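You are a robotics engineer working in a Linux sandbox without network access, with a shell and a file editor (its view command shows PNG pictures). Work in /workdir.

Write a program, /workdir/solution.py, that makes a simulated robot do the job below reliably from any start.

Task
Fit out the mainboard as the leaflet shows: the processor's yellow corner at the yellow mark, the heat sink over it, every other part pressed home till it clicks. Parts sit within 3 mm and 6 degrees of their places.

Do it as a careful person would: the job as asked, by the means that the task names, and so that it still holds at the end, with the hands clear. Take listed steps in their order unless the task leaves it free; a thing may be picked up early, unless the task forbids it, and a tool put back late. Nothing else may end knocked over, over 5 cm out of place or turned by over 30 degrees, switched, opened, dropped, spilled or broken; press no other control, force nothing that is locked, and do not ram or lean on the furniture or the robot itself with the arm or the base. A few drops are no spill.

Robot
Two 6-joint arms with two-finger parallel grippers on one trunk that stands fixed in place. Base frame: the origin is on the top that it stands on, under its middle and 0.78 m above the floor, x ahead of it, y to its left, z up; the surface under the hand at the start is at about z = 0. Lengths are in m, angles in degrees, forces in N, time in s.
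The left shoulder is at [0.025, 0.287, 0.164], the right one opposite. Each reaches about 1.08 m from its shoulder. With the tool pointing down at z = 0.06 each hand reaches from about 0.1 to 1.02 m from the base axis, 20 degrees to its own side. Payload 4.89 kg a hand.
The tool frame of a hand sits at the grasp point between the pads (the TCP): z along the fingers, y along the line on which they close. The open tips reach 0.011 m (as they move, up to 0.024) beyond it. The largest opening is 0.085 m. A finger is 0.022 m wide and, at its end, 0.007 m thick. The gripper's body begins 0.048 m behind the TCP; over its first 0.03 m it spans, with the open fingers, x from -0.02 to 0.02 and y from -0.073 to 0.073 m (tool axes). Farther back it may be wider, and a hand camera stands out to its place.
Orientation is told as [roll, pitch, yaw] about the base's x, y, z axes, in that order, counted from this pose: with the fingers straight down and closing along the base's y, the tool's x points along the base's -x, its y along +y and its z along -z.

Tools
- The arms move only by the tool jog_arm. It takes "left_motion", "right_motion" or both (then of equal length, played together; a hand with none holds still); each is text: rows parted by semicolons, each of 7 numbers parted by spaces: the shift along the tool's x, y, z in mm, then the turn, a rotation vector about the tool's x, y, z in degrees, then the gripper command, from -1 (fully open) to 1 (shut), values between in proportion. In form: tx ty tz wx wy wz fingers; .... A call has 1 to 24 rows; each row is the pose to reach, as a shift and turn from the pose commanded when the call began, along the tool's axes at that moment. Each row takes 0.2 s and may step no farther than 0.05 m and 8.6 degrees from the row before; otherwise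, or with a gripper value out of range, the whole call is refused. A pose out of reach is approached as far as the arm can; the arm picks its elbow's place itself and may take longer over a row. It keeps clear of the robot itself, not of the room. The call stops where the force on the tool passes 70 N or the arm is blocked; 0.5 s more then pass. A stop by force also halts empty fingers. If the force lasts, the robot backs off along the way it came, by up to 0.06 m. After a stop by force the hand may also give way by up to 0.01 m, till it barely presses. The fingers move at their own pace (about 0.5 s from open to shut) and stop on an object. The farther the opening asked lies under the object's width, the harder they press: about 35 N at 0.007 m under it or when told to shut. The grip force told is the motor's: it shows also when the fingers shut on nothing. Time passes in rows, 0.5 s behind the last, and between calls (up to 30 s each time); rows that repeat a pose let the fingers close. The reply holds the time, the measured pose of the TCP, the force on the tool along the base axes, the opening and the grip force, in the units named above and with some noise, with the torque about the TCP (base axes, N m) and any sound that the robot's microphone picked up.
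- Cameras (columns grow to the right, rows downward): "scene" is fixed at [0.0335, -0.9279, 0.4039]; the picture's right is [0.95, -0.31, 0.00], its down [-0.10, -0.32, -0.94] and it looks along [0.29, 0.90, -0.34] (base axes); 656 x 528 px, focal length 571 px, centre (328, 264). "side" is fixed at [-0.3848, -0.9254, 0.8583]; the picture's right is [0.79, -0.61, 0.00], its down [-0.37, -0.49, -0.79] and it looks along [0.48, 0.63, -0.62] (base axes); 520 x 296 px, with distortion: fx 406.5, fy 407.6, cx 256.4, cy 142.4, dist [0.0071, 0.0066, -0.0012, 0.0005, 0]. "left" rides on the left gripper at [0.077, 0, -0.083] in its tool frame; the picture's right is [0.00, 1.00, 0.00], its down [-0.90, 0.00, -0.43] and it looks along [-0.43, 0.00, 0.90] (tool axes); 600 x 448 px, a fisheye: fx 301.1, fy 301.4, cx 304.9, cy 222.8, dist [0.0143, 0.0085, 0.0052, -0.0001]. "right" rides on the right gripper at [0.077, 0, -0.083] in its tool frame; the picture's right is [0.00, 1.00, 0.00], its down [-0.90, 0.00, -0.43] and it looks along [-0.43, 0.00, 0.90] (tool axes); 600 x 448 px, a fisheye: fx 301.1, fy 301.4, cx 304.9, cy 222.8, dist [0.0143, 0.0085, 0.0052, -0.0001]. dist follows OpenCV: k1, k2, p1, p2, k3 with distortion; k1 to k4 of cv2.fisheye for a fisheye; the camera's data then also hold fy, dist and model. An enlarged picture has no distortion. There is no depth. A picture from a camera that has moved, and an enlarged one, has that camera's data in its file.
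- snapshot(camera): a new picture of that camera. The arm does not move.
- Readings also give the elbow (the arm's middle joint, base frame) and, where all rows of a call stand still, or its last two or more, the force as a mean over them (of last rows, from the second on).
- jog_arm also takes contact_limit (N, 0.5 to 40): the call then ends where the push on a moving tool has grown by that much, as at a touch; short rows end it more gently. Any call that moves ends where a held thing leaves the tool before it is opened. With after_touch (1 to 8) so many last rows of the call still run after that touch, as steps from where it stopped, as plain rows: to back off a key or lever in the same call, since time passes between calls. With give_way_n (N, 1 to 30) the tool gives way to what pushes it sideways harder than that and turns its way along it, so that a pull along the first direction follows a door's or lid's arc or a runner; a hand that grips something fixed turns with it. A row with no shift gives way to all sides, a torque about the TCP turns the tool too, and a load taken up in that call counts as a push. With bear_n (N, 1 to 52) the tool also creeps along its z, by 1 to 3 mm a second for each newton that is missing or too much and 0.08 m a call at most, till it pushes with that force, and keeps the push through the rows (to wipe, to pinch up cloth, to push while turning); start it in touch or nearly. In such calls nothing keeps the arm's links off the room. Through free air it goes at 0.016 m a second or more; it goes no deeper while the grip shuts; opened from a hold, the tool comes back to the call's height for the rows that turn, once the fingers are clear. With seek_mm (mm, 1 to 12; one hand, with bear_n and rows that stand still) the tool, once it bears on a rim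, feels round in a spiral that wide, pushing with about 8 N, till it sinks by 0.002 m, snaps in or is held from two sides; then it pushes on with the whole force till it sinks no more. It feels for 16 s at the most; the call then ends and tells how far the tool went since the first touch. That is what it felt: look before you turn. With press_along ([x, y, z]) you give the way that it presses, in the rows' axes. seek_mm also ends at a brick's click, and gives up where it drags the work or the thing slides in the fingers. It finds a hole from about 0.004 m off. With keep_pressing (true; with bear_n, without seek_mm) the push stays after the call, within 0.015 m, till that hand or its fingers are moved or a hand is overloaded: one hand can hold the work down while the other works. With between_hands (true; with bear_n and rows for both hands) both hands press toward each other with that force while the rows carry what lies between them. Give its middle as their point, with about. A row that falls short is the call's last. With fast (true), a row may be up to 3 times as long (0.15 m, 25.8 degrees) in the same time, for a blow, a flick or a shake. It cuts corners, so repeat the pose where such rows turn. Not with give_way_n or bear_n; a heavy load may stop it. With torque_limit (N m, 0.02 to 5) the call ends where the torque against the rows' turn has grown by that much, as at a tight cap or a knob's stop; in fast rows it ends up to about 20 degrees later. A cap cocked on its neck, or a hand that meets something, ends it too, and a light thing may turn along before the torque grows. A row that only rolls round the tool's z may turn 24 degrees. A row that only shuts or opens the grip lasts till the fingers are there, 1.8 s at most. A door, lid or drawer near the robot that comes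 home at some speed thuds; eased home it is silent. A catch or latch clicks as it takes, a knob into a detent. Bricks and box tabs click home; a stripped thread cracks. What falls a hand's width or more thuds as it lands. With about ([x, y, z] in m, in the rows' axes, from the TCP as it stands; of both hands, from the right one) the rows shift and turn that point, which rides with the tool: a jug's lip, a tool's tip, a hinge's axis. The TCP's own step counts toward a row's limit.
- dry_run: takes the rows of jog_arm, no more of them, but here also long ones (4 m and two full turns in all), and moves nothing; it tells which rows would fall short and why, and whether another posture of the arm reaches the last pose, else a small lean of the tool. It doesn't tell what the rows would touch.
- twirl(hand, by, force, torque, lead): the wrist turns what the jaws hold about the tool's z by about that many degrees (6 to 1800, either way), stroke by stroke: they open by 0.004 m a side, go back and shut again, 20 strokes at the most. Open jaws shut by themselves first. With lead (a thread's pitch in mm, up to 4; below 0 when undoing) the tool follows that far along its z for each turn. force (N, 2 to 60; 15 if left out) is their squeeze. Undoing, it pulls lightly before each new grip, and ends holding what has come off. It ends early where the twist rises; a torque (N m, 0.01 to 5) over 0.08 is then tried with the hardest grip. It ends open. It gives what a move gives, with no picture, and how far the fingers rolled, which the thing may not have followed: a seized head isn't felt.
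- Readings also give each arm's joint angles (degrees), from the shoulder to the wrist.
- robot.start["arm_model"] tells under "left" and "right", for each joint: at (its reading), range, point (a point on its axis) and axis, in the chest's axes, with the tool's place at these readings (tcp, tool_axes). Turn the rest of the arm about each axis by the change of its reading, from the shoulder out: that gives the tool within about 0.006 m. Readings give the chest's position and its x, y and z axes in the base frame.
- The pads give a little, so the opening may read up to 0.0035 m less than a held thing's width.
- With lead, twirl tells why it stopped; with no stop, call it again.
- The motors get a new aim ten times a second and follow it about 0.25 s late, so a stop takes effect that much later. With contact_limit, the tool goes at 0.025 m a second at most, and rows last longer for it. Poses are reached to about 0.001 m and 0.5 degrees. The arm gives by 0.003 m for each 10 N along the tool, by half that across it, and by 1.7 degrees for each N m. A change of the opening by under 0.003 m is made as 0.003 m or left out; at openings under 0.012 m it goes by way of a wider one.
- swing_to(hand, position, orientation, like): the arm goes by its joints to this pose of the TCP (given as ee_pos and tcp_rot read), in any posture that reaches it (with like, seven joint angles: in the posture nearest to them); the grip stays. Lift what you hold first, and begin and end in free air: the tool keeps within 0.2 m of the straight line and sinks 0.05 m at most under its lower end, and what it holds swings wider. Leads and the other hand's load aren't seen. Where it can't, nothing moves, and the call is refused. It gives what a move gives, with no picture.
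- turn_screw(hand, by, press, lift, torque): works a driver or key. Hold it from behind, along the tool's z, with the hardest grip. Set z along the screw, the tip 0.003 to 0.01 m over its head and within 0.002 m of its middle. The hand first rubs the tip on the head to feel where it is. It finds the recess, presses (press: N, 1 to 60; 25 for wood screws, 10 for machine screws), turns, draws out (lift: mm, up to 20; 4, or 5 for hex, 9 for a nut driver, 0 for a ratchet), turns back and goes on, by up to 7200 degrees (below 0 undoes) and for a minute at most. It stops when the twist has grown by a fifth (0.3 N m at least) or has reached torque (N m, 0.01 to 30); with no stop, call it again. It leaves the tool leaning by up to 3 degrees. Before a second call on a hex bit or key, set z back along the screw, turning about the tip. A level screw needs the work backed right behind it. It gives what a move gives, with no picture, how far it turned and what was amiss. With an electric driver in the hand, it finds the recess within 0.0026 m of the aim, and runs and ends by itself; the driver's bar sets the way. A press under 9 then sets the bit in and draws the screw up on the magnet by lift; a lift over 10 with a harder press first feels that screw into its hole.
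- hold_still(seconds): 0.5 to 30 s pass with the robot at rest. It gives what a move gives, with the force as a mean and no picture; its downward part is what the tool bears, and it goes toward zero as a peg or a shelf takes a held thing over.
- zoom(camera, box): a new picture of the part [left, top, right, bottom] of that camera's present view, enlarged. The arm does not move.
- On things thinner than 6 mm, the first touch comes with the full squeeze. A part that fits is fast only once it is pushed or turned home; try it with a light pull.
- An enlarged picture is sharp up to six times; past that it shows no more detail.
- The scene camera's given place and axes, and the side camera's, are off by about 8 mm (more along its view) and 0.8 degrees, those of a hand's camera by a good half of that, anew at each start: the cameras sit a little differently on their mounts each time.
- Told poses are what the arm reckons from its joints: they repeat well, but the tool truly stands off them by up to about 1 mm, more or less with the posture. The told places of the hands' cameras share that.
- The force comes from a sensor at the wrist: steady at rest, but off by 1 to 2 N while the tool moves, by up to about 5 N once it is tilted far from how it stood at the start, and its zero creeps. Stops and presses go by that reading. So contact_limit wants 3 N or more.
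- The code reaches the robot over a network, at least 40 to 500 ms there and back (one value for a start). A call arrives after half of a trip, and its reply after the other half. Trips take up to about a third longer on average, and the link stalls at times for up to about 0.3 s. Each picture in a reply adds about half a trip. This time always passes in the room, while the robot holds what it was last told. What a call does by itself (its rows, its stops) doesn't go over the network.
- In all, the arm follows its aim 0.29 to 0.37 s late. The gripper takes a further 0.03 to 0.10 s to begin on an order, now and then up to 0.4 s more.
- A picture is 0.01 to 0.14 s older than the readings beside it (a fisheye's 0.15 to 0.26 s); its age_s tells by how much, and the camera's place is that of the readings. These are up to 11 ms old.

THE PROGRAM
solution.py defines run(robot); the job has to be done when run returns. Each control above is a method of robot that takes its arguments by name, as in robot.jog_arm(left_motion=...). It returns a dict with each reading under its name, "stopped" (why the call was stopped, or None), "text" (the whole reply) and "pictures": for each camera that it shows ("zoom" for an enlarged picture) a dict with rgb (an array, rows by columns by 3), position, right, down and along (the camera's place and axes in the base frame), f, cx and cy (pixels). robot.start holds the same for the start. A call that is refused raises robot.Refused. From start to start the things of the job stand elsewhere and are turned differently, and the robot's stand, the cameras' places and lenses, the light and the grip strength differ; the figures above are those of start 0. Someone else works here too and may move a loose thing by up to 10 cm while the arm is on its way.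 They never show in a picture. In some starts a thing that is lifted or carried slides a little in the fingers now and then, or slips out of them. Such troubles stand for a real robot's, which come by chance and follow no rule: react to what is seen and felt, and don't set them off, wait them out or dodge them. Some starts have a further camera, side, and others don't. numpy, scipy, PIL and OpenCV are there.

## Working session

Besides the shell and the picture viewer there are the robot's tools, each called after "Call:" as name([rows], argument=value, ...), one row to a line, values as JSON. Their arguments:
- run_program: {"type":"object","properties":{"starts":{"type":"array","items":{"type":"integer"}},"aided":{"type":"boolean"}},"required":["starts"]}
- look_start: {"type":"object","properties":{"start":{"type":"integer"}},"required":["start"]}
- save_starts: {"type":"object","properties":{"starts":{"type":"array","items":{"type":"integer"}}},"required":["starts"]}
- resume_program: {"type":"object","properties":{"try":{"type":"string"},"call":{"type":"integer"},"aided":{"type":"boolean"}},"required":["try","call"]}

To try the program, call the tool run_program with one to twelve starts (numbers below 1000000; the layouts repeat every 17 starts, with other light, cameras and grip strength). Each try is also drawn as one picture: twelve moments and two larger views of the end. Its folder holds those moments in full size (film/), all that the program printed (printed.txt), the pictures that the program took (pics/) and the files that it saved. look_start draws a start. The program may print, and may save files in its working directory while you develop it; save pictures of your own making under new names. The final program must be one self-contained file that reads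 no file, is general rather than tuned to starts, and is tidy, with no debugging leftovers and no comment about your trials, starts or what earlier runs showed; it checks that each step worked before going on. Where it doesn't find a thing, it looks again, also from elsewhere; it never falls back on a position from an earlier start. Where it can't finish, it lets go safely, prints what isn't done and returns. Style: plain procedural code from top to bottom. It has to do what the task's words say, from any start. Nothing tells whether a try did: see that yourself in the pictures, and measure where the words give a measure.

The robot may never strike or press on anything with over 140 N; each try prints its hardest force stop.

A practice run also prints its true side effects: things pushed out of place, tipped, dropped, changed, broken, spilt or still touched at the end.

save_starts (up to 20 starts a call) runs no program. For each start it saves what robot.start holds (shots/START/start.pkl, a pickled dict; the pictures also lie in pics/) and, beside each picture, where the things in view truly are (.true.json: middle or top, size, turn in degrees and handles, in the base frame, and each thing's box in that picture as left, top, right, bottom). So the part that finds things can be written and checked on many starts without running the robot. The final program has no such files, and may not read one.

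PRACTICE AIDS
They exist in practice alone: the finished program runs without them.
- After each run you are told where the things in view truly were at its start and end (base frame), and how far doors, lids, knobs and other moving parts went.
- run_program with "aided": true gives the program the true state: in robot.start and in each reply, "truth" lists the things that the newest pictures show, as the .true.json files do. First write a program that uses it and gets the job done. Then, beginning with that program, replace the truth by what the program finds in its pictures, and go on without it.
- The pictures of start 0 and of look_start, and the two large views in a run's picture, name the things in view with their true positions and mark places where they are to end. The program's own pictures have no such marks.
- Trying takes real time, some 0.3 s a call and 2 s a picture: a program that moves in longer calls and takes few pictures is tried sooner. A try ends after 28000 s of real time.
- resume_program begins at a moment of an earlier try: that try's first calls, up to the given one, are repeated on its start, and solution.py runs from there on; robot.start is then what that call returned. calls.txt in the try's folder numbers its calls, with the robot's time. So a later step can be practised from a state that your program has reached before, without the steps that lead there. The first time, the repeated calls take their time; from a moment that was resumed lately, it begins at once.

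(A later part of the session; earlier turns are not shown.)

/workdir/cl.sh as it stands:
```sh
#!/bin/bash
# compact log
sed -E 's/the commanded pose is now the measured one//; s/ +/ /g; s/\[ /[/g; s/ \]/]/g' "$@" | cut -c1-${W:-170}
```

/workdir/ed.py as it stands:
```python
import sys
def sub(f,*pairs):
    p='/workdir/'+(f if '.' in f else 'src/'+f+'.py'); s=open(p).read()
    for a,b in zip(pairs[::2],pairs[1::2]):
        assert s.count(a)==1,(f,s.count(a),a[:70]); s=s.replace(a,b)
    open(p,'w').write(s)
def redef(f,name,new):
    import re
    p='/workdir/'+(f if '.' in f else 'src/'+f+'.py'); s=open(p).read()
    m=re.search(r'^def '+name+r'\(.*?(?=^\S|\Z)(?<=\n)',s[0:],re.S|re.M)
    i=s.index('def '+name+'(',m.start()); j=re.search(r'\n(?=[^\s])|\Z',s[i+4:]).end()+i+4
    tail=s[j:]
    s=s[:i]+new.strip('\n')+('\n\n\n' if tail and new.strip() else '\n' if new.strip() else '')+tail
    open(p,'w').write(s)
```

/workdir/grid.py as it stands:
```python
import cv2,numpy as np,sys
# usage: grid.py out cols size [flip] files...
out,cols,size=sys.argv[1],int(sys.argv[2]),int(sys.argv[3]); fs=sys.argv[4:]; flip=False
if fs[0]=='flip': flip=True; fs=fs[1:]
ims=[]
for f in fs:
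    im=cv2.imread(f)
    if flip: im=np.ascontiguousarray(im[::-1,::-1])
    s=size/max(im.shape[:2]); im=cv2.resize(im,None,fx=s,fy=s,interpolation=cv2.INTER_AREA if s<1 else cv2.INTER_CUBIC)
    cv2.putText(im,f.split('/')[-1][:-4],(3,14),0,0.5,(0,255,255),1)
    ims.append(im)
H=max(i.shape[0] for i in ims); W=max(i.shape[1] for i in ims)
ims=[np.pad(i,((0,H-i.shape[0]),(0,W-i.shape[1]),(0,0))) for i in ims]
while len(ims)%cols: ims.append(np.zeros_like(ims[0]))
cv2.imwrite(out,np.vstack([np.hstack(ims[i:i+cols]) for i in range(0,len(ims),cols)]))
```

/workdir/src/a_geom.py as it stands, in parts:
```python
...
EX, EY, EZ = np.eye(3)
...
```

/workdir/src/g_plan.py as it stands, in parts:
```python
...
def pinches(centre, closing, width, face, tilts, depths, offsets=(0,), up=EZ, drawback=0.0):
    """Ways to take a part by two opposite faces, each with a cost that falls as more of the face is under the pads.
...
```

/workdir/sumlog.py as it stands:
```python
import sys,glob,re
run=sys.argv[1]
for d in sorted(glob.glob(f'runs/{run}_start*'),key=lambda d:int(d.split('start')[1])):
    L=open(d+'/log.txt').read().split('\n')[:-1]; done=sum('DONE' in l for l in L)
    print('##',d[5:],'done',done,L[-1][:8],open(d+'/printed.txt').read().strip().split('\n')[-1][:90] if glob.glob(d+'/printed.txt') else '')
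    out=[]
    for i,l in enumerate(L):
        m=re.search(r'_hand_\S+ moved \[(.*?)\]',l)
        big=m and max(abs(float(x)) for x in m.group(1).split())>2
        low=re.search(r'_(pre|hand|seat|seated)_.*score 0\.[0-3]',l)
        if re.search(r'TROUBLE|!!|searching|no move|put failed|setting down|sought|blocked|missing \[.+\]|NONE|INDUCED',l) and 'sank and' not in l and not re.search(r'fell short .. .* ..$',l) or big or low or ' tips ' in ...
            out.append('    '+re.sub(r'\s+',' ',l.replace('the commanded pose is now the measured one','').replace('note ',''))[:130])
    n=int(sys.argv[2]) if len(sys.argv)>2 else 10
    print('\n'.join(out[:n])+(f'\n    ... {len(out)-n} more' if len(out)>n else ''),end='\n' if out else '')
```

```bash
cd /workdir; diff -r bak/c11 src | grep -A3 -B3 -i "1.6" | head -30; for d in runs/031_start* runs/033_start*; do echo "## $d"; awk '/DONE beeper/{f=1} /DONE coin/{f=0} f' $d/log.txt | grep -E "PLAN|down|shut|hand_|touch|light|sought|open|tips|press|seated|TROUBLE" | ./cl.sh | cut -c1-140 | head -12; done 2>&1 | head -150
```

```text
>     return min(gap(body, around) - 5, gap(grown(links[2:], link_room), around), gap(body, links[3:5]) - 5,
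diff -r bak/c11/g_plan.py src/g_plan.py
65,66c65
<                       grasps=pinches((0, 0, 1.6), EY, 20, (8, 1.6), (0,), (2.2,))
<                       + pinches((0, 0, 1.6), EY, 20, (8, 1.6), (0,), (1.0, 0.6), drawback=0.5)
---
>                       grasps=pinches((0, 0, 1.6), EY, 20, (8, 1.6), (0,), (1.0, 0.6))
220a220,230
> 
> 
--
> SAGS = [(sag, twist) for sag in np.arange(0, 10, 1.5) for twist in (0, 2, -2)]  # how a card may sag from a pinch of its bracket
77a79
>         dropped.update([] if is_upright(name) else [name])
136a139,142
>     if views[1:]:
>         hinge = frame(pads[:3, 3], before[:3, 0], before[:3, 2])
>         starts = [hinge @ turn(EX, sag) @ turn(EZ, twist) @ inverse(hinge) @ pose for pose in (slid, before) for sag, twist in SAGS]
--
---
>         return "something in the way"
diff -r bak/c11/j_job.py src/j_job.py
146c146
<     return score > 0.3 and in_seat(name, step)
---
>     return score > (0.3 if name in clicked else 0.45) and in_seat(name, step)
186c186,187
<     return next(filter(None, (first_move(name, fixture, seats, stops, shunned) for stops in ways)), None)
---
>     moves = (first_move(name, fixture, seats, stops, shunned) for stops in ways)
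## runs/031_start34
[551] == PLAN coin cell left (1, 0, 1) cost 2.19 to board [-129. -26. 17. 0. 0. 0.] cpu 136
[579] down [289.8 -272. 38.7] F [0. -0.5 0.] w 34.0 
[580] shut [288.7 -271.8 38.9] F [0.4 -0.8 0.2] w 19.9 
[586] 074_hand_coincell moved [-0.5 -0.1 0.6 -0. 0.4 -0.] score 0.49 TRUE- [0.1 -0.1 -0.] tilt 5 before TRUE- [-0.4 -0.2 0.5] tilt 5
[591] touch [266.9 -25.8 44.] F [0.2 -1.4 0.9] w 19.9 touch [0.4 -0.3 3.5 -0. -0. -0.]
[592] open [266.9 -25.8 44.] F [0.2 -0.8 0.5] w 27.6 
[598] 075_seated_coincell moved [-0.1 0. -2.2 -0.2 -0.1 -0.2] score 0.86 TRUE- [-0.6 -0.1 -0.2] tilt 0
[602] tips [266.2 -26. 45.5] F [0.8 0. 0.8] w 0.0 touch 
[603] shut [266.2 -26. 45.5] F [0.6 -0.2 0.3] w 0.0 
[605] press [266.2 -25.9 43.9] F [-2.9 3.4 34.3] w 0.0 heard: snap 
[614] 076_seated_coincell moved [-0.3 0.2 -1.2 -0.1 0.4 -0.] score 0.79 TRUE- [-0.3 -0.3 0.1] tilt 0
## runs/031_start35
[618] == PLAN coin cell left (1, 0, 1) cost 2.19 to board [-129. -26. 17. 0. 0. 180.] cpu 127
[640] down [279.7 -280.3 38.] F [0.1 2.2 0.7] w 34.0 
[642] shut [278.7 -280.1 38.] F [-0.4 1.7 1.1] w 19.9 
[649] 074_hand_coincell moved [0.2 -0. 0. -0. -0.1 -0.] score 0.60 TRUE- [-0. -0.3 0.8] tilt 2 before TRUE- [0.2 -0.3 0.9] tilt 2
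[654] touch [264.9 -26.4 43.8] F [0.6 0.4 0.7] w 19.9 touch [-0.3 0.4 3.9 0. 0.1 -0.3]
[655] open [264.8 -26.3 43.8] F [-0.3 0.3 -0.4] w 26.4 
[663] 075_seated_coincell moved [0. 0. -2.5 -0.2 -0.1 -0.1] score 0.84 TRUE- [0.6 0.4 0.3] tilt 0
[667] tips [266.1 -26.1 45.4] F [0.1 0.9 1.8] w 0.0 touch 
[668] shut [266.1 -26.1 45.4] F [0.2 0.7 1.7] w 0.0 
[670] press [265.7 -25.9 43.5] F [-4.6 5.9 33.5] w 0.0 heard: snap 
[680] 076_seated_coincell moved [-0.5 0.3 -0.9 -0. 0.1 0.1] score 0.86 TRUE- [0.2 0.1 0.2] tilt 0
## runs/031_start36
[688] == PLAN coin cell left (1, 0, 1) cost 2.19 to board [-129. -26. 17. 0. 0. 180.] cpu 119
[714] down [280. -279.2 38.] F [0.3 0.8 0.4] w 34.5 
[715] shut [280. -279.4 37.8] F [0.6 0.9 0.8] w 20.1 
[723] 072_hand_coincell moved [0.3 0. 0.2 0. -0.3 -0.] score 0.57 TRUE- [-0.1 0.4 0.5] tilt 5 before TRUE- [0.2 0.4 0.7] tilt 5
[729] touch [266.2 -25.7 44.2] F [0.4 0.8 1.9] w 20.1 touch [-0.2 -0. 4.2 0.1 0.2 0.2]
[731] open [266.1 -25.7 44.1] F [0.6 0.8 1.1] w 27.3 
[740] 073_seated_coincell moved [0.2 -0.3 -4.1 0.1 -0.1 -0.1] score 0.35 TRUE- [7.3 -4. 2.3] tilt 14
[745] tips [266.3 -26.8 46.7] F [0.1 0.6 2.] w 0.0 touch 
[746] shut [266.3 -26.7 46.7] F [0.3 0.7 1.6] w 0.0 
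[748] press [265.8 -26.5 45.2] F [-6.2 3.4 33.7] w 0.0 
[752] press [265.7 -26.3 45.] F [-6.7 -0.8 40.8] w 0.0 
[755] press [265.5 -25.8 44.6] F [-8.6 -4.3 49.3] w 0.0 
## runs/031_start38
[500] == PLAN coin cell left (1, 0, 1) cost 2.19 to board [-129. -26. 17. 0. 0. 180.] cpu 115
[524] down [280.6 -280. 38.8] F [-0.2 -0.7 0.3] w 34.0 
[526] shut [279.6 -280.4 38.9] F [0. -0.5 0.5] w 20.0 
[532] 066_hand_coincell moved [0. -0. -0.1 -0. -0.1 -0.] score 0.62 TRUE- [-0.4 -0.2 0.9] tilt 2 before TRUE- [-0.4 -0.2 0.7] tilt 2
[536] touch [266. -27.3 43.8] F [0.2 -1.1 0.8] w 20.0 touch [-0.3 0.9 2.7 -0.1 0.2 -0.2]
[538] open [265.8 -27. 43.7] F [-0.1 -0.9 0.3] w 24.3 
[544] 067_seated_coincell moved [-0.4 0.8 -1.5 0.1 0.3 -0.] score 0.85 TRUE- [-0.2 0.5 0.2] tilt 0
[548] tips [266.4 -26.7 45.4] F [0.3 -0.8 1.2] w 0.0 touch 
[549] shut [266.4 -26.7 45.4] F [0.5 -0.9 0.8] w 0.0 
[550] press [266.3 -26.5 43.7] F [-3.9 2.3 33.6] w 0.0 heard: snap 
[558] 068_seated_coincell moved [0.1 0.2 -1. -0. 0.4 -0.2] score 0.86 TRUE- [-0.3 0.3 0.2] tilt 0
## runs/031_start39
[888] == PLAN coin cell left (1, 0, 0) cost 2.19 to board [-129. -26. 17. 0. 0. -75.] cpu 272
[910] down [273.1 -370.3 36.6] F [0.1 -0.3 0.7] w 34.0 
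[911] shut [273. -370.4 36.6] F [-0.3 0. 1.1] w 19.9 
[917] 114_hand_coincell moved [0.1 -0.2 0. 0.3 -0. 0.] score 0.67 TRUE- [0.3 -0.1 0.8] tilt 2 before TRUE- [0.4 -0.2 0.8] tilt 2
[921] touch [265.6 -126.4 43.8] F [0.7 -0.7 0.7] w 19.9 touch [0.7 -0.3 4.6 0.3 -0.1 -0.1]
[922] open [265.7 -126.3 43.7] F [0.4 -0.4 0.5] w 30.4 
[928] 115_seated_coincell moved [0. 0.8 -2.9 -0.1 0.3 -0.2] score 0.83 TRUE- [0.1 -0.2 0.1] tilt 0
[932] tips [266.2 -125.6 45.4] F [0.2 -0.5 0.] w 0.0 touch 
[932] shut [266.2 -125.6 45.5] F [0.4 -0.5 -0.2] w 0.0 
[934] press [266.1 -125.4 43.5] F [-3.2 3.2 33.7] w 0.0 heard: snap 
[941] 116_seated_coincell moved [-0.1 0.4 -0.7 0.2 0.5 -0.2] score 0.86 TRUE- [0.2 -0.6 -0.2] tilt 0
## runs/031_start40
[758] == PLAN coin cell left (1, 0, 1) cost 2.19 to board [-129. -26. 17. 0. 0. 0.] cpu 121
[784] down [244.6 -347.3 38.1] F [-1.7 0. -0.2] w 33.6 
[785] shut [244.6 -347.3 38.1] F [-1.4 -0.2 -0.3] w 19.9 
[793] 074_hand_coincell moved [0.1 -0.1 -0.1 -0.1 -0.9 -0.] score 0.62 TRUE- [0.6 -0. 0.7] tilt 4 before TRUE- [0.7 -0.1 0.5] tilt 4
[800] touch [216.2 -76.5 43.6] F [-1.2 -0.1 0.4] w 19.9 touch [0.5 -0.4 3.2 0.2 -0.3 -0.2]
[801] open [216.3 -76.4 43.6] F [-0.9 -0.2 -0.7] w 26.4 
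[810] 075_seated_coincell moved [-0.2 0.1 -1.4 0.5 -0.2 0.1] score 0.83 TRUE- [-0.1 0.3 -0.2] tilt 0
[815] tips [215.4 -75.9 45.4] F [-0.9 0. 0.4] w 0.0 touch 
[816] shut [215.4 -75.8 45.5] F [-1.1 0.2 0.] w 0.0 
[819] press [215.8 -75.9 43.4] F [-6. 2.2 32.6] w 0.0 heard: snap 
[830] 076_seated_coincell moved [-0.1 0.6 -1.5 -0.6 1.1 -0.] score 0.85 TRUE- [-0. -0.2 0.2] tilt 0
## runs/031_start42
[701] == PLAN coin cell left (1, 0, 1) cost 2.19 to board [-129. -26. 17. 0. 0. 180.] cpu 161
[721] down [230.3 -279.6 38.1] F [0. -0.3 0.1] w 34.4 
[722] shut [230.2 -279.6 38.1] F [-0.2 -0.3 0.2] w 20.1 
[730] 082_hand_coincell moved [0.1 0.1 0.1 0.1 0.1 0.] score 0.75 TRUE- [-0.6 0. 1.2] tilt 2 before TRUE- [-0.5 0.1 1.3] tilt 2
[734] touch [215.4 -26.5 44.] F [0.1 -0.2 0.8] w 20.1 touch [0.7 0.4 3.6 -0. -0. -0.]
[735] open [215.4 -26.4 43.9] F [-0.3 0.1 -0.1] w 24.5 
[742] 083_seated_coincell moved [1. -0. -1.6 -0. 0.4 -0.1] score 0.84 TRUE- [0.3 0.5 -0.3] tilt 0
[746] tips [216.4 -26.2 45.5] F [-0.3 -0.6 1.3] w 0.0 touch 
[747] shut [216.4 -26.2 45.5] F [-0.3 -0.3 1.1] w 0.0 
[748] press [216.3 -26.2 43.8] F [-4.4 4.2 32.5] w 0.0 heard: snap 
[757] 084_seated_coincell moved [-0.2 -0.2 -1.9 -0.1 1.1 -0.2] score 0.85 TRUE- [-0.4 0.6 0.5] tilt 0
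## runs/031_start43
[681] == PLAN coin cell left (1, 0, 0) cost 2.19 to board [-129. -26. 17. 0. 0. -75.] cpu 193
[700] down [286.2 -301.9 38.1] F [-0.5 0.2 1.] w 34.4 
[701] shut [285.7 -302.2 38.3] F [-0.3 0.6 1.2] w 19.9 
[707] 093_hand_coincell moved [0.1 -0.4 0.4 -0.4 -0.1 -0.] score 0.63 TRUE- [-0.5 1.6 1.1] tilt 6 before TRUE- [-0.4 1.2 1.4] tilt 6
[711] touch [267.1 -27.1 44.5] F [0. 0.3 1.8] w 19.9 touch [0.1 0.6 4.3 0.3 -0.1 -0.2]
[712] open [267.1 -27. 44.4] F [-0.1 0.4 1.] w 30.0 
[718] 094_seated_coincell moved [-0.9 -0.1 -2.2 -0.2 1.1 -0.] score 0.86 TRUE- [-0.3 -0.1 -0.6] tilt 0
[722] tips [266.7 -27. 45.9] F [0.3 0. 2.1] w 0.0 touch 
[723] shut [266.6 -26.9 45.9] F [0.2 0.2 1.7] w 0.0 
[724] press [267. -26.8 44.2] F [-4.9 4.9 32.2] w 0.0 heard: snap 
[732] 095_seated_coincell moved [0.2 0.2 -1.5 -0.3 -0.4 -0.] score 0.87 TRUE- [-0.5 0.8 -0.2] tilt 0
## runs/033_start44
[615] == PLAN coin cell left (1, 0, 0) cost 2.76 to board [-129. -26. 17. 0. 0. -75.] cpu 127
[644] down [272.5 -269.1 40.4] F [0.1 0.3 0.3] w 34.4 
[645] shut [272.5 -269.1 40.2] F [0.2 -0.3 0.3] w 0.0 
[648] note TROUBLE coin cell missed
[724] == PLAN coin cell left (1, 0, 1) cost 3.11 to board [-129. -26. 17. 0. 0. 105.] cpu 135
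[756] down [176.6 -224.9 23.9] F [0. -0.3 0.5] w 34.0 
[758] shut [176.4 -225. 24.] F [-0.3 -0.1 -0.9] w 20.0 
[764] 080_hand_coincell moved [0.2 -0.5 0.5 -0.4 -0.2 -0.] score 0.66 TRUE- [-0.4 0.2 0.2] tilt 3 before TRUE- [-0.2 -0.3 0.7] tilt 3
[770] touch [266.7 -25.7 43.9] F [0.4 0. 0.3] w 20.0 touch [-0.1 -0.5 3.3 0.3 0.3 0.2]
[772] open [266.7 -25.7 43.8] F [0.4 0.3 -0.4] w 30.4 
[779] 081_seated_coincell moved [0.2 0.1 -1.7 0.1 1.2 -0.1] score 0.87 TRUE- [0.2 -0.4 -0.1] tilt 0
[783] tips [265.7 -26.1 45.2] F [0.2 0. 0.6] w 0.0 touch 
## runs/033_start45
[662] == PLAN coin cell left (1, 0, 1) cost 2.76 to board [-129. -26. 17. 0. 0. 165.] cpu 107
[688] down [265.6 -300.6 40.1] F [-0.3 0.1 0.] w 34.0 
[689] shut [265.6 -300.6 40.] F [-0.4 0.7 -0.2] w 0.0 
[692] note TROUBLE coin cell missed
[798] == PLAN coin cell left (1, 0, 0) cost 3.11 to board [-129. -26. 17. 0. 0. 75.] cpu 151
[824] down [259.1 -315.9 33.3] F [0.1 0.5 0.3] w 34.0 
[825] shut [257.9 -316.2 35.] F [-3.7 3.7 5.5] w 3.2 
[829] note TROUBLE coin cell missed
## runs/033_start46
[790] == PLAN coin cell left (1, 0, 0) cost 2.76 to board [-129. -26. 17. -0. -0. -90.] cpu 170
[815] down [228.9 -281.7 40.3] F [0.4 -0.5 0.5] w 34.0 
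[817] shut [229.2 -281.6 41.9] F [0.8 -0.6 3.8] w 0.0 
[820] note TROUBLE coin cell missed
[920] == PLAN coin cell left (1, 15, 0) cost 5.80 to board [-129. -26. 17. 0. 0. 90.] cpu 212
[956] down [208.1 -283.3 33.4] F [0. -0.1 0.4] w 30.0 
[957] shut [208.8 -283.4 35.8] F [0.6 -0.6 5.6] w 0.0 
[961] note TROUBLE coin cell missed
[982] == PLAN coin cell left (1, 0, 1) cost 3.11 to board [-129. -26. 17. -0. -0. -150.] cpu 215
[1013] down [209.4 -275.8 32.2] F [0.5 -0.6 0.3] w 34.0 
[1015] shut [209.4 -275.8 32.2] F [0.5 -0.4 0.3] w 20.0 
[1022] 095_hand_coincell moved [0.7 0.3 0.9 0.6 -1.1 -0.] score 0.66 TRUE- [-0.2 0. 1.1] tilt 6 before TRUE- [0.5 0.4 2.] tilt 6
## runs/033_start47
[794] == PLAN coin cell left (1, 0, 1) cost 2.76 to board [-129. -26. 17. 0. 0. 90.] cpu 114
[826] down [279.2 -328.7 39.2] F [0.7 0.3 0.4] w 33.9 
[828] shut [279.2 -328.8 41.] F [0.4 1.4 4.8] w 3.1 
[831] note TROUBLE coin cell missed
## runs/033_start48
[591] == PLAN coin cell left (1, 0, 0) cost 2.76 to board [-129. -26. 17. 0. 0. 165.] cpu 143
[633] down [279. -281. 39.4] F [0.3 0.3 0.] w 34.0 
[635] shut [278.9 -281. 39.5] F [0.3 0. 0.1] w 19.9 
[643] 070_hand_coincell moved [-0.2 0.1 0.3 0. 0. 0.] score 0.48 TRUE- [0.6 -0.4 1.1] tilt 7 before TRUE- [0.4 -0.3 1.4] tilt 7
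[653] touch [265.6 -26. 43.9] F [0. 0.5 1.3] w 19.9 touch [0. -0.1 2.3 0.1 0.1 -0.1]
[655] open [265.6 -26. 43.8] F [1. 0.5 0.2] w 30.4 
[663] 071_seated_coincell moved [0.5 0.2 -0.2 0.3 -0.2 -0.] score 0.87 TRUE- [-0.6 -0. -0.5] tilt 0
[668] tips [266.3 -26.6 45.5] F [0.8 0.6 1.6] w 0.0 touch 
[670] shut [266.3 -26.6 45.5] F [0.8 0.4 1.3] w 0.0 
[672] press [266.3 -26.2 43.6] F [-4.4 1.3 31.5] w 0.0 heard: snap 
[682] 072_seated_coincell moved [-0.1 0.2 -1.7 0.1 0. 0.] score 0.89 TRUE- [-0.5 -0.3 0.2] tilt 0
## runs/033_start49
```

```bash
cd /workdir; cat runs/033_start59/printed.txt | head; ls -la runs/033_start59 | tail -12; ls -la --time-style=full-iso runs/033_start59/log.txt runs/033_start59/022_sur.pkl runs/033_start59/film.png runs/033_start60/022_sur.pkl runs/033_start60/state00.pk; free -g; nproc
```

```text
-rw-r--r--   1 agent agent  119618 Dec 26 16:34 018_sur.pkl
-rw-r--r--   1 agent agent  153684 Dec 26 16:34 019_sur.pkl
-rw-r--r--   1 agent agent  121933 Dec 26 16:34 020_sur.pkl
-rw-r--r--   1 agent agent  108713 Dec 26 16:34 021_sur.pkl
-rw-r--r--   1 agent agent   99078 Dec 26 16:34 022_sur.pkl
-rw-r--r--   1 agent agent    2503 Jan  1  1970 calls.txt
drwxr-xr-x   2 agent agent    4096 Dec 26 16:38 film
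-rw-r--r--   1 agent agent 1539750 Jan  1  1970 film.png
-rw-r--r--   1 agent agent     232 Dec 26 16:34 log.txt
drwxr-xr-x   2 agent agent    4096 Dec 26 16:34 pics
-rw-r--r--   1 agent agent       0 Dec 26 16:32 printed.txt
-rw-r--r--   1 agent agent  128871 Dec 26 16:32 solution.py
-rw-r--r-- 1 agent agent   99078 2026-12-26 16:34:57.480717516 +0000 runs/033_start59/022_sur.pkl
-rw-r--r-- 1 agent agent 1539750 1970-01-01 00:00:00.000000000 +0000 runs/033_start59/film.png
-rw-r--r-- 1 agent agent     232 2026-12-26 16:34:57.122940243 +0000 runs/033_start59/log.txt
-rw-r--r-- 1 agent agent   76930 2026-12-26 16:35:08.978837060 +0000 runs/033_start60/022_sur.pkl
-rw-r--r-- 1 agent agent    4953 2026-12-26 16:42:55.957085039 +0000 runs/033_start60/state00.pk
               total        used        free      shared  buff/cache   available
Mem:               3           0           2           0           0           3
Swap:              0           0           0
2
```

```bash
cd /workdir; python3 - <<'E'
from ed import *
sub('g_plan','''grasps=pinches((0, 0, 1.6), EY, 20, (8, 1.6), (0,), (1.0, 0.6))
''','''grasps=pinches((0, 0, 1.6), EY, 20, (8, 1.6), (0,), (2.2,))
                      + pinches((0, 0, 1.6), EY, 20, (8, 1.6), (0,), (1.0, 0.6), drawback=0.5)
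''')
E
python3 sumlog.py 033 14 | grep -v -i "coin" | cut -c1-150; grep -l "leant\|blocked" runs/033*/log.txt
```

```text
## 033_start44 done 18 [1913] n All parts are fitted.
    [549] 058_seat_tray moved [ 0. 0.2 0.2 0. 0. -0. ] score 0.33
    [1698] 182_seat_board moved [-0.5 -0.3 0.1 -0. 0. -0.1] score 0.23
    [1756] tips [260.4 72.7 90.6] F [-0.3 -0.8 0.7] w 25.2 
    [1808] 190_hand_bluecard moved [ 0.9 -1.3 -6.3 0.2 0.2 -0.4] score 0.30
    [1900] tips [300.6 46.6 94.6] F [-1.2 0.3 -0.2] w 25.6 
## 033_start46 done 18 [2046] n All parts are fitted.
    [193] 026_seat_tray moved [-0.6 -0.2 0.1 -0. 0. -0.1] score 0.30
    [493] no move beeper
    [571] !! jog right stopped in row 13 (right hand): the held thing left the tool; [] [ 332. -336. 70.] []
    [571] put failed stopped in row 13 (right hand): the held thing left the tool; 
    [571] TROUBLE beeper stopped in row 13 (right hand): the held thing left the tool; 
    [571] searching beeper 0
    [1092] 102_hand_stick1 moved [ 0. 0. -2.6 -0. 0.1 0.1] score 0.56 TRUE- [ 0.5 0.1 -0.1] tilt 0 before TRUE- [ 0.5 0.1 -2.7] tilt 0
    [1296] 120_hand_stick4 moved [ -0.3 0.1 -12.2 0.1 0.4 -0.4] score 0.59 TRUE- [-0.8 0. -0.3] tilt 0 before TRUE- [ -1. 0.2 -12.5] t
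    [1647] no move push pin 4
    [1878] 183_seat_board moved [ 0.1 -0.1 0. -0. 0. 0. ] score 0.37
    [1924] tips [210.3 71. 90.8] F [-0.3 0.1 0.2] w 24.8 
    ... 3 more
## 033_start48 done 18 [1731] n All parts are fitted.
    [509] 058_seat_tray moved [ 0.5 0.5 -0.4 -0. -0. -0.1] score 0.38
    [923] tips [390.6 87.2 78. ] F [-0.2 0.2 1. ] w 0.0 touch 
    [949] tips [390.8 87.3 77.8] F [ 0.1 -0.5 1.3] w 0.0 touch 
    [1064] 109_pre_pin1 moved [ 0. -0.1 0. -0. 0. 0. ] score 0.11 TRUE- [28.9 -4.6 -0. ] tilt 90
    [1064] TROUBLE push pin 1 not where it was
    [1208] 125_seat_tray moved [ 0. 0.1 -0. -0. -0. 0. ] score 0.36
    [1296] 136_seat_tray moved [ 0. 0.2 0. -0. 0. -0. ] score 0.39
    [1558] 164_seat_board moved [ 0.1 -0.1 0.1 -0. 0. 0. ] score 0.37
    [1609] tips [259.6 71.4 91. ] F [-1.3 -0.7 -0.2] w 25.3 
    [1718] tips [300. 46.7 94.5] F [-0.9 -1.4 0.4] w 25.6 
## 033_start49 done 18 [1786] n All parts are fitted.
    [1320] 143_pre_pin4 moved [ 0.1 -0.3 -0.2 0. 0. 0.2] score 0.33 TRUE- [-0.4 -0.2 1.8] tilt 119
    [1368] searching push pin 4 0
    [1566] 176_hand_yellowcard moved [-1.9 0.4 -1. 0.6 2.3 -0.5] score 0.66
    [1591] tips [259.8 71.8 91. ] F [-0.1 0.3 -0.3] w 25.3 
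    [1663] !! jog left stopped in row 5 (left hand): the held thing left the tool; [] [446. 452. 151.] []
    [1663] put failed stopped in row 5 (left hand): the held thing left the tool; 
    [1663] TROUBLE blue card stopped in row 5 (left hand): the held thing left the tool; 
    [1663] searching blue card 0
    [1745] 195_hand_bluecard moved [-2.4 1.2 -3.1 2. 0.4 -0.9] score 0.52
    [1773] tips [300.1 46.2 95. ] F [-0.5 0.6 -0.1] w 24.8 
## 033_start50 done 18 [1988] n All parts are fitted.
    [182] 026_seat_board moved [ 0.1 -0.2 0.2 0. -0. 0. ] score 0.39
    [233] 030_pre_regulator1 moved [ 0. -0. 0. 0. 0. -0.] score 0.03 TRUE- [-46.3 -40.5 -5.7] tilt 90
    [233] TROUBLE regulator heat sink 1 not where it was
    [590] 067_hand_chipset moved [ 0. 0.5 -5.1 -1.1 -0.1 0.2] score 0.76 TRUE- [-0. -0.8 0.1] tilt 2 before TRUE- [ 0. -0.3 -5. ] tilt
    [623] no move beeper
    [733] TROUBLE beeper no way there
    [1032] 103_hand_stick1 moved [ 0. -0.1 -2.7 -0. 0.1 0.3] score 0.49 TRUE- [-0.9 0.3 0. ] tilt 0 before TRUE- [-0.9 0.3 -2.7] tilt 
    [1086] 109_hand_stick2 moved [-0.4 0. -3.9 0.1 0.4 0.1] score 0.54 TRUE- [-0.4 0. -0.7] tilt 0 before TRUE- [-0.8 0. -4.6] tilt 0
    [1456] 150_hand_pin3 moved [ 0.4 0.1 -8.8 0.1 -0.3 -0.1] score 0.22 TRUE- [ 5.7 0.7 -8.1] tilt 123 before TRUE- [ 6.1 0.7 -16.8] t
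    [1459] !! jog right stopped in row 1 (right hand): the held thing left the tool; [] [ 470. -280. 54.] []
    [1459] put failed stopped in row 1 (right hand): the held thing left the tool; 
    [1459] TROUBLE push pin 3 stopped in row 1 (right hand): the held thing left the tool; 
    [1459] searching push pin 3 0
    [1805] 191_seat_board moved [-0. -0.1 0.1 -0. 0. 0. ] score 0.39
    ... 2 more
## 033_start53 done 18 [1984] n All parts are fitted.
    [970] TROUBLE memory stick 4 no way there
    [1770] 166_seat_board moved [ 0.2 0. -0. 0. 0. 0. ] score 0.18
    [1822] tips [260. 71.5 90.4] F [ 0.2 -0.2 0.6] w 24.8 
    [1906] 177_seat_board moved [-0.1 -0.2 0.1 -0. 0. -0.1] score 0.37
    [1926] 178_hand_bluecard moved [-2.7 0. -1.9 0.5 0.1 -0.5] score 0.50
    [1969] tips [299.5 46.8 92.5] F [ 0.3 -0.2 1. ] w 24.8 
## 033_start54 done 18 [1912] n All parts are fitted.
    [628] 058_seat_tray moved [ 0.3 -0.1 -0. 0. 0. -0. ] score 0.34
    [1324] searching push pin 3 0
    [1611] TROUBLE yellow card no way there
    [1695] 168_seat_board moved [-0.5 -0.4 0.2 -0. 0. -0. ] score 0.34
    [1746] tips [259.7 21.7 90.7] F [-1.8 0.3 1.1] w 24.8 
    [1787] 175_seat_holder moved [ 0.2 -0.1 0.1 0. 0. -0. ] score 0.24
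    [1794] TROUBLE blue card its stand comes along
    [1834] 179_seat_holder moved [-0.1 0.2 -0.1 -0. -0. 0. ] score 0.35
    [1898] tips [300.5 -3.2 95. ] F [-1.6 0. 1.6] w 24.4 
    [691] blocked [ 209. -185.6 34.9] F [-0.8 -0.2 0.9] w 19.3 touch 
    [692] TROUBLE beeper something in the way
    [728] blocked [ 208.8 -185.7 34.9] F [-0.6 0.5 0.1] w 18.4 touch 
    [730] TROUBLE beeper something in the way
    [772] blocked [ 209. -186. 34.6] F [-0.3 1.4 -0.8] w 18.7 touch 
    [773] TROUBLE beeper something in the way
    [950] !! jog left stopped in row 1 (left hand): the held thing left the tool; [] [216. -76. 60.] []
    [952] put failed something in the way
## 033_start59 done 0 [140] fi 
## 033_start60 done 18 [2416] n All parts are fitted.
    [320] !! jog right stopped in row 4 (right hand): the held thing left the tool; [] [160. -34. 53.] []
    [320] TROUBLE regulator heat sink 1 slipped out
    [320] searching regulator heat sink 1 0
    [379] 048_pre_regulator1 moved [-0. -0. 0. -0. -0. 0.] score 0.01 TRUE- [-3.8 24.1 -0. ] tilt 90
    [379] TROUBLE regulator heat sink 1 not where it was
    [388] searching regulator heat sink 1 0
    [990] 105_hand_stick2 moved [ 0.2 0. -5.5 0.1 -0.2 -0.1] score 0.59 TRUE- [-0.5 0.2 0.1] tilt 0 before TRUE- [-0.4 0.2 -5.4] tilt 
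    [1093] !! jog left stopped in row 5 (left hand): the held thing left the tool; [] [296. 176. 100.] []
    [1093] put failed stopped in row 5 (left hand): the held thing left the tool; 
    [1093] TROUBLE memory stick 4 stopped in row 5 (left hand): the held thing left the tool; 
    [1093] searching memory stick 4 0
    [1205] setting down rack [240.92 172.34 8.2 ]
    [1208] 127_seat_rack moved [-0.2 -0.3 -0.1 -0. -0. 0. ] score 0.39
    [1559] 166_seat_tray moved [ 0.2 -0.1 0. 0. 0. -0. ] score 0.35
    ... 18 more
runs/033_start57/log.txt
```

```bash
cd /workdir; awk '/^\[8[6-9][0-9]\]|^\[9[0-6][0-9]\]/' runs/033_start48/log.txt | ./cl.sh | cut -c1-150; echo; awk '/^\[(6[5-9][0-9]|7[0-9][0-9]|8[0-9][0-9])\]/' runs/033_start57/log.txt | ./cl.sh | cut -c1-150 | head -40; python3 sumlog.py 033 40 | sed -n '/start60/,$p' | tail -20 | cut -c1-150
```

```text
[861] lifted [309.6 212.8 79.] F [0.4 -0.1 -0.4] w 5.1 
[861] note load 0.9
[866] 095_seat_board moved [-0.1 0.1 -0. 0. 0. -0.] score 0.56
[866] note slid [0. 0. -0. 0. 0.1 -0.2] 0.75 262
[866] 096_hand_stick4 moved [-0.1 0. 0. -0. 0. 0.2] score 0.47 TRUE- [0.5 -0.4 0.] tilt 0 before TRUE- [0.5 -0.4 0.1] tilt 0
[873] touch [391.3 88. 67.] F [-0.3 0. 0.5] w 5.1 touch [0.6 -0.3 6.8 -0.2 -0.1 -0.2]
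[875] press [390.3 88. 63.5] F [-1.2 -1.6 5.7] w 5.1 
[875] light [390.3 88. 63.5] F [-1.2 -1.6 5.7] w 5.1 [0.1 -0.1 3.3 0. -0.7 -0.2]
[877] press [390.4 88.1 61.4] F [-2.4 -1.1 29.3] w 5.1 
[880] press [390.2 88.5 51.3] F [2.5 -5.8 29.1] w 5.1 
[880] pressed [390.2 88.5 51.3] F [2.5 -5.8 29.1] w 5.1 [0.1 -0.1 -8.9 -0.6 -0.9 -0.2]
[882] open [390.1 88.6 51.3] F [-0.4 -0.3 0.2] w 10.1 
[884] note mending left [2.27 2.25 12.45 -0.4 0.6 -0.]
[892] 097_seated_stick4 moved [1. 0.6 11. -0.1 1.9 0.9] score 0.41 TRUE- [-0.3 0.2 2.1] tilt 4
[892] note offset [0.5 0.48 2.09 -0.65 1.01 0.66]
[900] 098_close_stick4 2 [1.1, 1.1, 1.1] at [392.2 89.2 35.2] up [-0.05 0.04 1.] x [1. 0. 0.05] TRUE- [-1.2 -0.2 0.8] tilt 4
[923] tips [390.6 87.2 78.] F [-0.2 0.2 1.] w 0.0 touch 
[924] shut [390.6 87.3 78.] F [0.3 0.1 0.8] w 0.0 
[926] press [390.3 88.1 77.3] F [-5.3 2.2 33.] w 0.0 
[929] press [390.2 88.6 76.9] F [-4.5 2.5 42.8] w 0.0 
[932] press [390.2 88.7 77.] F [-0.2 3.2 49.2] w 0.0 
[936] note mending left [2.69 1.96 20.1 0. 1.85 0.1]
[945] 099_seated_stick4 moved [-0.5 0.1 -0. -2.3 0. 0.1] score 0.48 TRUE- [-2.7 -0.4 0.8] tilt 5
[945] note offset [2.07 -0.07 3.45 -4.3 -2.73 0.27]
[949] tips [390.8 87.3 77.8] F [0.1 -0.5 1.3] w 0.0 touch 
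[950] shut [390.8 87.4 77.8] F [0.2 -0.2 0.8] w 0.0 
[952] press [392.1 87.6 73.7] F [1.5 -0.1 32.1] w 0.0 heard: snap 
[955] note mending left [-0.77 2.89 12.95 -0.7 -0.2 0.1]
[962] 100_seated_stick4 moved [-1.7 -0.6 -1.9 2.7 3.8 0.4] score 0.54 TRUE- [0. 0.2 -1.3] tilt 4
[962] note offset [-0.85 0.2 1.52 -1.6 1.06 0.7]
[962] note DONE memory stick
[969] 101_seated_processor moved [0.2 0.3 -0.2 0.2 -0.1 0.1] score 0.83 TRUE- [-0.2 0.2 -0.3] tilt 0
[969] note offset [-0.45 -0.34 0.38 0.09 0.64 0.2]

[651] touch [230.6 -130.3 47.6] F [-0.4 0.5 -0.5] w 34.0 touch [0.4 0.1 2.3 0.3 -0. -0.]
[653] press [230.4 -130.2 46.4] F [0.3 2.1 8.4] w 34.0 
[653] light [230.4 -130.2 46.4] F [0.3 2.1 8.4] w 34.0 [0.2 0.1 1.1 0.2 -0. 0.1]
[655] press [230.2 -130.2 43.5] F [-1.5 0.1 28.3] w 34.0 heard: snap 
[655] pressed [230.2 -130.2 43.5] F [-1.5 0.1 28.3] w 34.0 heard: snap [0.2 0.1 -1.8 0.2 -0.2 -0.]
[657] open [230.2 -130.2 43.5] F [0.3 0.4 0.5] w 38.9 
[659] note mending right [1.6 0.67 9.7 -0.5 0.1 -0.1]
[666] 064_seated_chipset moved [0.2 -0.3 2.7 -0.4 0.1 -0.] score 0.83 TRUE- [-0.4 0.1 -0.7] tilt 0
[666] note offset [0.32 -0.28 0.87 -0.19 -0.18 -0.08]
[666] note DONE chipset heat sink
[674] 065_close_beeper 2 [1.16, 1.16, 1.04] at [199.4 -207.1 7.] up [0.4 0.92 -0.] x [-0. -0. -1.] TRUE- [-0.4 0.1 0.] tilt 90
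[674] == PLAN beeper right (1, 45, 1) cost 2.63 to tray [100. -144. 15. 0. 0. 30.] cpu 122
[686] 066_pre_beeper moved [0.1 0.1 -0. 0. -0. -0.1] score 0.79 TRUE- [-0.5 -0.1 0.] tilt 90
[691] blocked [209. -185.6 34.9] F [-0.8 -0.2 0.9] w 19.3 touch 
[692] note TROUBLE beeper something in the way
[701] 067_close_beeper 2 [1.18, 1.18, 1.18] at [199.3 -207.1 7.] up [0.42 0.91 0.] x [0. 0. -1.] TRUE- [-0.3 0.1 -0.] tilt 90
[701] == PLAN beeper right (1, -45, 0) cost 2.63 to tray [100. -144. 15. -0. -0. -150.] cpu 128
[723] 068_pre_beeper moved [-0.1 -0. -0. -0. 0. 0.1] score 0.80 TRUE- [-0.2 0.1 0.] tilt 90
[728] blocked [208.8 -185.7 34.9] F [-0.6 0.5 0.1] w 18.4 touch 
[730] note TROUBLE beeper something in the way
[737] 069_close_beeper 2 [1.23, 1.23, 1.23] at [199.3 -207.1 7.] up [0.41 0.91 0.] x [0. 0. -1.] TRUE- [-0.3 0.1 -0.] tilt 90
[737] == PLAN beeper right (1, 45, 1) cost 2.63 to tray [100. -144. 15. 0. 0. 30.] cpu 134
[767] 070_pre_beeper moved [0.1 0. 0. 0. -0. -0.] score 0.80 TRUE- [-0.4 0.1 -0.] tilt 90
[772] blocked [209. -186. 34.6] F [-0.3 1.4 -0.8] w 18.7 touch 
[773] note TROUBLE beeper something in the way
[783] 071_close_beeper 2 [1.21, 1.21, 1.21] at [199.2 -207.1 7.] up [0.4 0.91 0.] x [0. 0. -1.] TRUE- [-0.2 0.1 -0.] tilt 90
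[783] == PLAN beeper right (1, -45, 0) cost 2.63 to tray [100. -144. 15. -0. -0. -150.] cpu 140
[815] 072_pre_beeper moved [0. -0.1 0. -0. 0. -0.1] score 0.80 TRUE- [-0.3 0.1 -0.] tilt 90
[820] down [205.5 -193.5 26.7] F [-0.2 2.2 0.] w 18.0 
[822] shut [205.5 -193.5 26.8] F [0. 2.2 0.1] w 14.0 
[824] lifted [205.2 -193.7 51.3] F [0.1 2.4 -0.9] w 14.0 
[833] 074_seat_tray moved [0. -0.3 -0.1 0. 0. -0.] score 0.57
[833] note slid [-0. 0. -0. -0. 0.1 0.] 0.41 2375
[833] 075_hand_beeper moved [0.1 0.1 0.2 0.2 -0.3 -0.] score 0.75 TRUE- [-0.5 -0.2 -0.5] tilt 0 before TRUE- [-0.3 -0.1 -0.3] tilt 0
[852] touch [364.9 -418.2 32.8] F [-0.5 0.9 0.9] w 14.0 touch [-0.6 -0.1 0.5 0.2 -0. 0.1]
[853] open [364.9 -418.2 32.7] F [-1. 1.2 0.1] w 23.6 
[861] 076_close_beeper 2 [1.34, 1.34, 1.34] at [348.4 -428.8 17.7] up [0. -0. 1.] x [1. -0.1 -0.] TRUE- [-0.4 -0.2 -0.7] tilt 0
[861] == PLAN beeper right (1, 0, 0) cost 2.33 to board [-91. -46. 19. -0. -0. -90.] cpu 146
[867] 077_pre_beeper moved [0.1 0.1 -0. -0. -0. 0.] score 0.83 TRUE- [-0.5 -0.2 -0.7] tilt 0
[872] down [347.9 -428.5 41.5] F [0. 0.9 0.] w 28.1 
    [1208] 127_seat_rack moved [-0.2 -0.3 -0.1 -0. -0. 0. ] score 0.39
    [1559] 166_seat_tray moved [ 0.2 -0.1 0. 0. 0. -0. ] score 0.35
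    [1642] TROUBLE push pin 4 no way there
    [1672] TROUBLE push pin 4 no way there
    [1700] TROUBLE push pin 4 no way there
    [1731] TROUBLE push pin 4 no way there
    [1761] TROUBLE push pin 4 no way there
    [1798] TROUBLE push pin 4 no way there
    [1833] TROUBLE push pin 4 no way there
    [1867] TROUBLE push pin 4 no way there
    [1900] TROUBLE push pin 4 no way there
    [2152] 208_seat_holder moved [ 0.1 -0. 0. -0. 0. 0. ] score 0.30
    [2206] setting down None [ 493.71 -274.62 11.72]
    [2210] 211_hand_yellowcard moved [ 0.1 0. -0. -0. 0.1 -0.1] score 0.36
    [2218] setting down None [664.15 390.35 12.2 ]
    [2227] 212_hand_bluecard moved [-0.5 -0.5 -2.5 -1.3 1.9 -0. ] score 0.61
    [2268] 216_seat_board moved [ 0.2 0.4 -0.1 0. -0. 0. ] score 0.38
    [2309] tips [259.6 72.6 89.8] F [-0.4 -0.8 0.3] w 24.8 
    [2375] 224_hand_bluecard moved [-2.2 0.6 -1.7 0.8 -0.2 -0.6] score 0.54
    [2403] tips [299.3 47.1 94.1] F [1.2 0.3 1.2] w 24.8 
```

```bash
cd /workdir; ls runs/033_start57/06[5-8]*.jpg; python3 grid.py v/t.png 3 450 runs/033_start57/065_close_beepera.jpg runs/033_start57/065_close_beeperb.jpg runs/033_start57/066_pre_beepera.jpg runs/033_start57/067_close_beepera.jpg runs/033_start57/070_pre_beepera.jpg runs/033_start57/072_pre_beepera.jpg; awk '/^\[(16[0-9][0-9]|19[0-6][0-9])\]/' runs/033_start60/log.txt | ./cl.sh | cut -c1-220 | head -24
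```

```text
runs/033_start57/065_close_beepera.jpg
runs/033_start57/065_close_beeperb.jpg
runs/033_start57/066_pre_beepera.jpg
runs/033_start57/067_close_beepera.jpg
runs/033_start57/067_close_beeperb.jpg
runs/033_start57/068_pre_beepera.jpg
[1600] touch [435.1 -42.9 66.9] F [-0.2 -0.7 -1.6] w 13.2 touch [0.2 0.4 6.3 0.1 0. -0.]
[1602] press [434.9 -42.8 65.5] F [-3.2 -2.4 8.1] w 13.2 
[1602] light [434.9 -42.8 65.5] F [-3.2 -2.4 8.1] w 13.2 [0.1 0.1 4.9 0. 0. -0.]
[1604] press [434.7 -43. 60.2] F [-4.4 -0.7 30.3] w 13.2 heard: snap 
[1604] pressed [434.7 -43. 60.2] F [-4.4 -0.7 30.3] w 13.2 heard: snap [0. 0.2 -0.4 0.4 0.5 -0.1]
[1605] open [434.6 -43.1 60.1] F [0.1 -0.5 -0.1] w 18.0 
[1607] note mending right [1.07 1.34 13.88 -0.1 0.5 -0.]
[1616] 173_seated_pin3 moved [-0.4 -0.1 -0.3 -0.4 0.3 -0.] score 0.66 TRUE- [0.5 -0.2 1.1] tilt 0
[1616] note offset [-0.26 -0.19 -0.66 0.1 -0.16 -0.]
[1616] note DONE push pin
[1628] 174_close_pin4 2 [0.9, 0.9, 0.9] at [123.1 -258.5 6.2] up [0.83 -0.55 -0.02] x [0.13 0.24 -0.96] TRUE- [-0.1 -0.5 0.8] tilt 90
[1628] == PLAN push pin 4 left (1, -60, 1) cost 2.50 to tray [100. -32. 17. -0. -0. -135.] cpu 250
[1642] disagrees left [351. 656. 415.] -> [136. -267. 29.] 35 hort: row 24 (row 24: the arm would meet the robot's body; short by 0.031 m and 0.0 degrees; no clear postur
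[1642] note TROUBLE push pin 4 no way there
[1658] 175_close_pin4 2 [0.99, 0.99, 0.95] at [122.9 -258.1 7.] up [0.84 -0.54 -0.] x [-0. -0. -1.] TRUE- [0.1 -0.9 0.] tilt 90
[1658] == PLAN push pin 4 left (1, 60, 0) cost 2.50 to tray [100. -32. 17. 0. 0. 45.] cpu 253
[1672] disagrees left [351. 656. 415.] -> [136. -267. 29.] 35 hort: row 24 (row 24: the arm would meet the robot's body; short by 0.028 m and 0.0 degrees; no clear postur
[1672] note TROUBLE push pin 4 no way there
[1687] 176_close_pin4 2 [1.01, 1.0, 0.99] at [122.7 -257.9 7.] up [0.83 -0.56 -0.] x [-0. -0. -1.] TRUE- [0.3 -1.1 0.] tilt 90
[1687] == PLAN push pin 4 left (1, -45, 1) cost 2.94 to tray [100. 4. 17. 0. 0. -30.] cpu 256
[1900] disagrees left [351. 656. 415.] -> [133. -265. 29.] 25 hort: row 24 (row 24: the arm would meet the robot's body; short by 0.022 m and 0.0 degrees; no clear postur
[1900] note TROUBLE push pin 4 no way there
[1915] 183_close_pin4 2 [0.97, 0.96, 0.95] at [122.8 -258.1 6.4] up [0.83 -0.55 -0.01] x [0.11 0.19 -0.98] TRUE- [0.2 -0.9 0.6] tilt 90
[1915] == PLAN push pin 4 left (1, -105, 1) cost 2.21 to None [177. -30. 7. 0. 90. 0.] cpu 294
```

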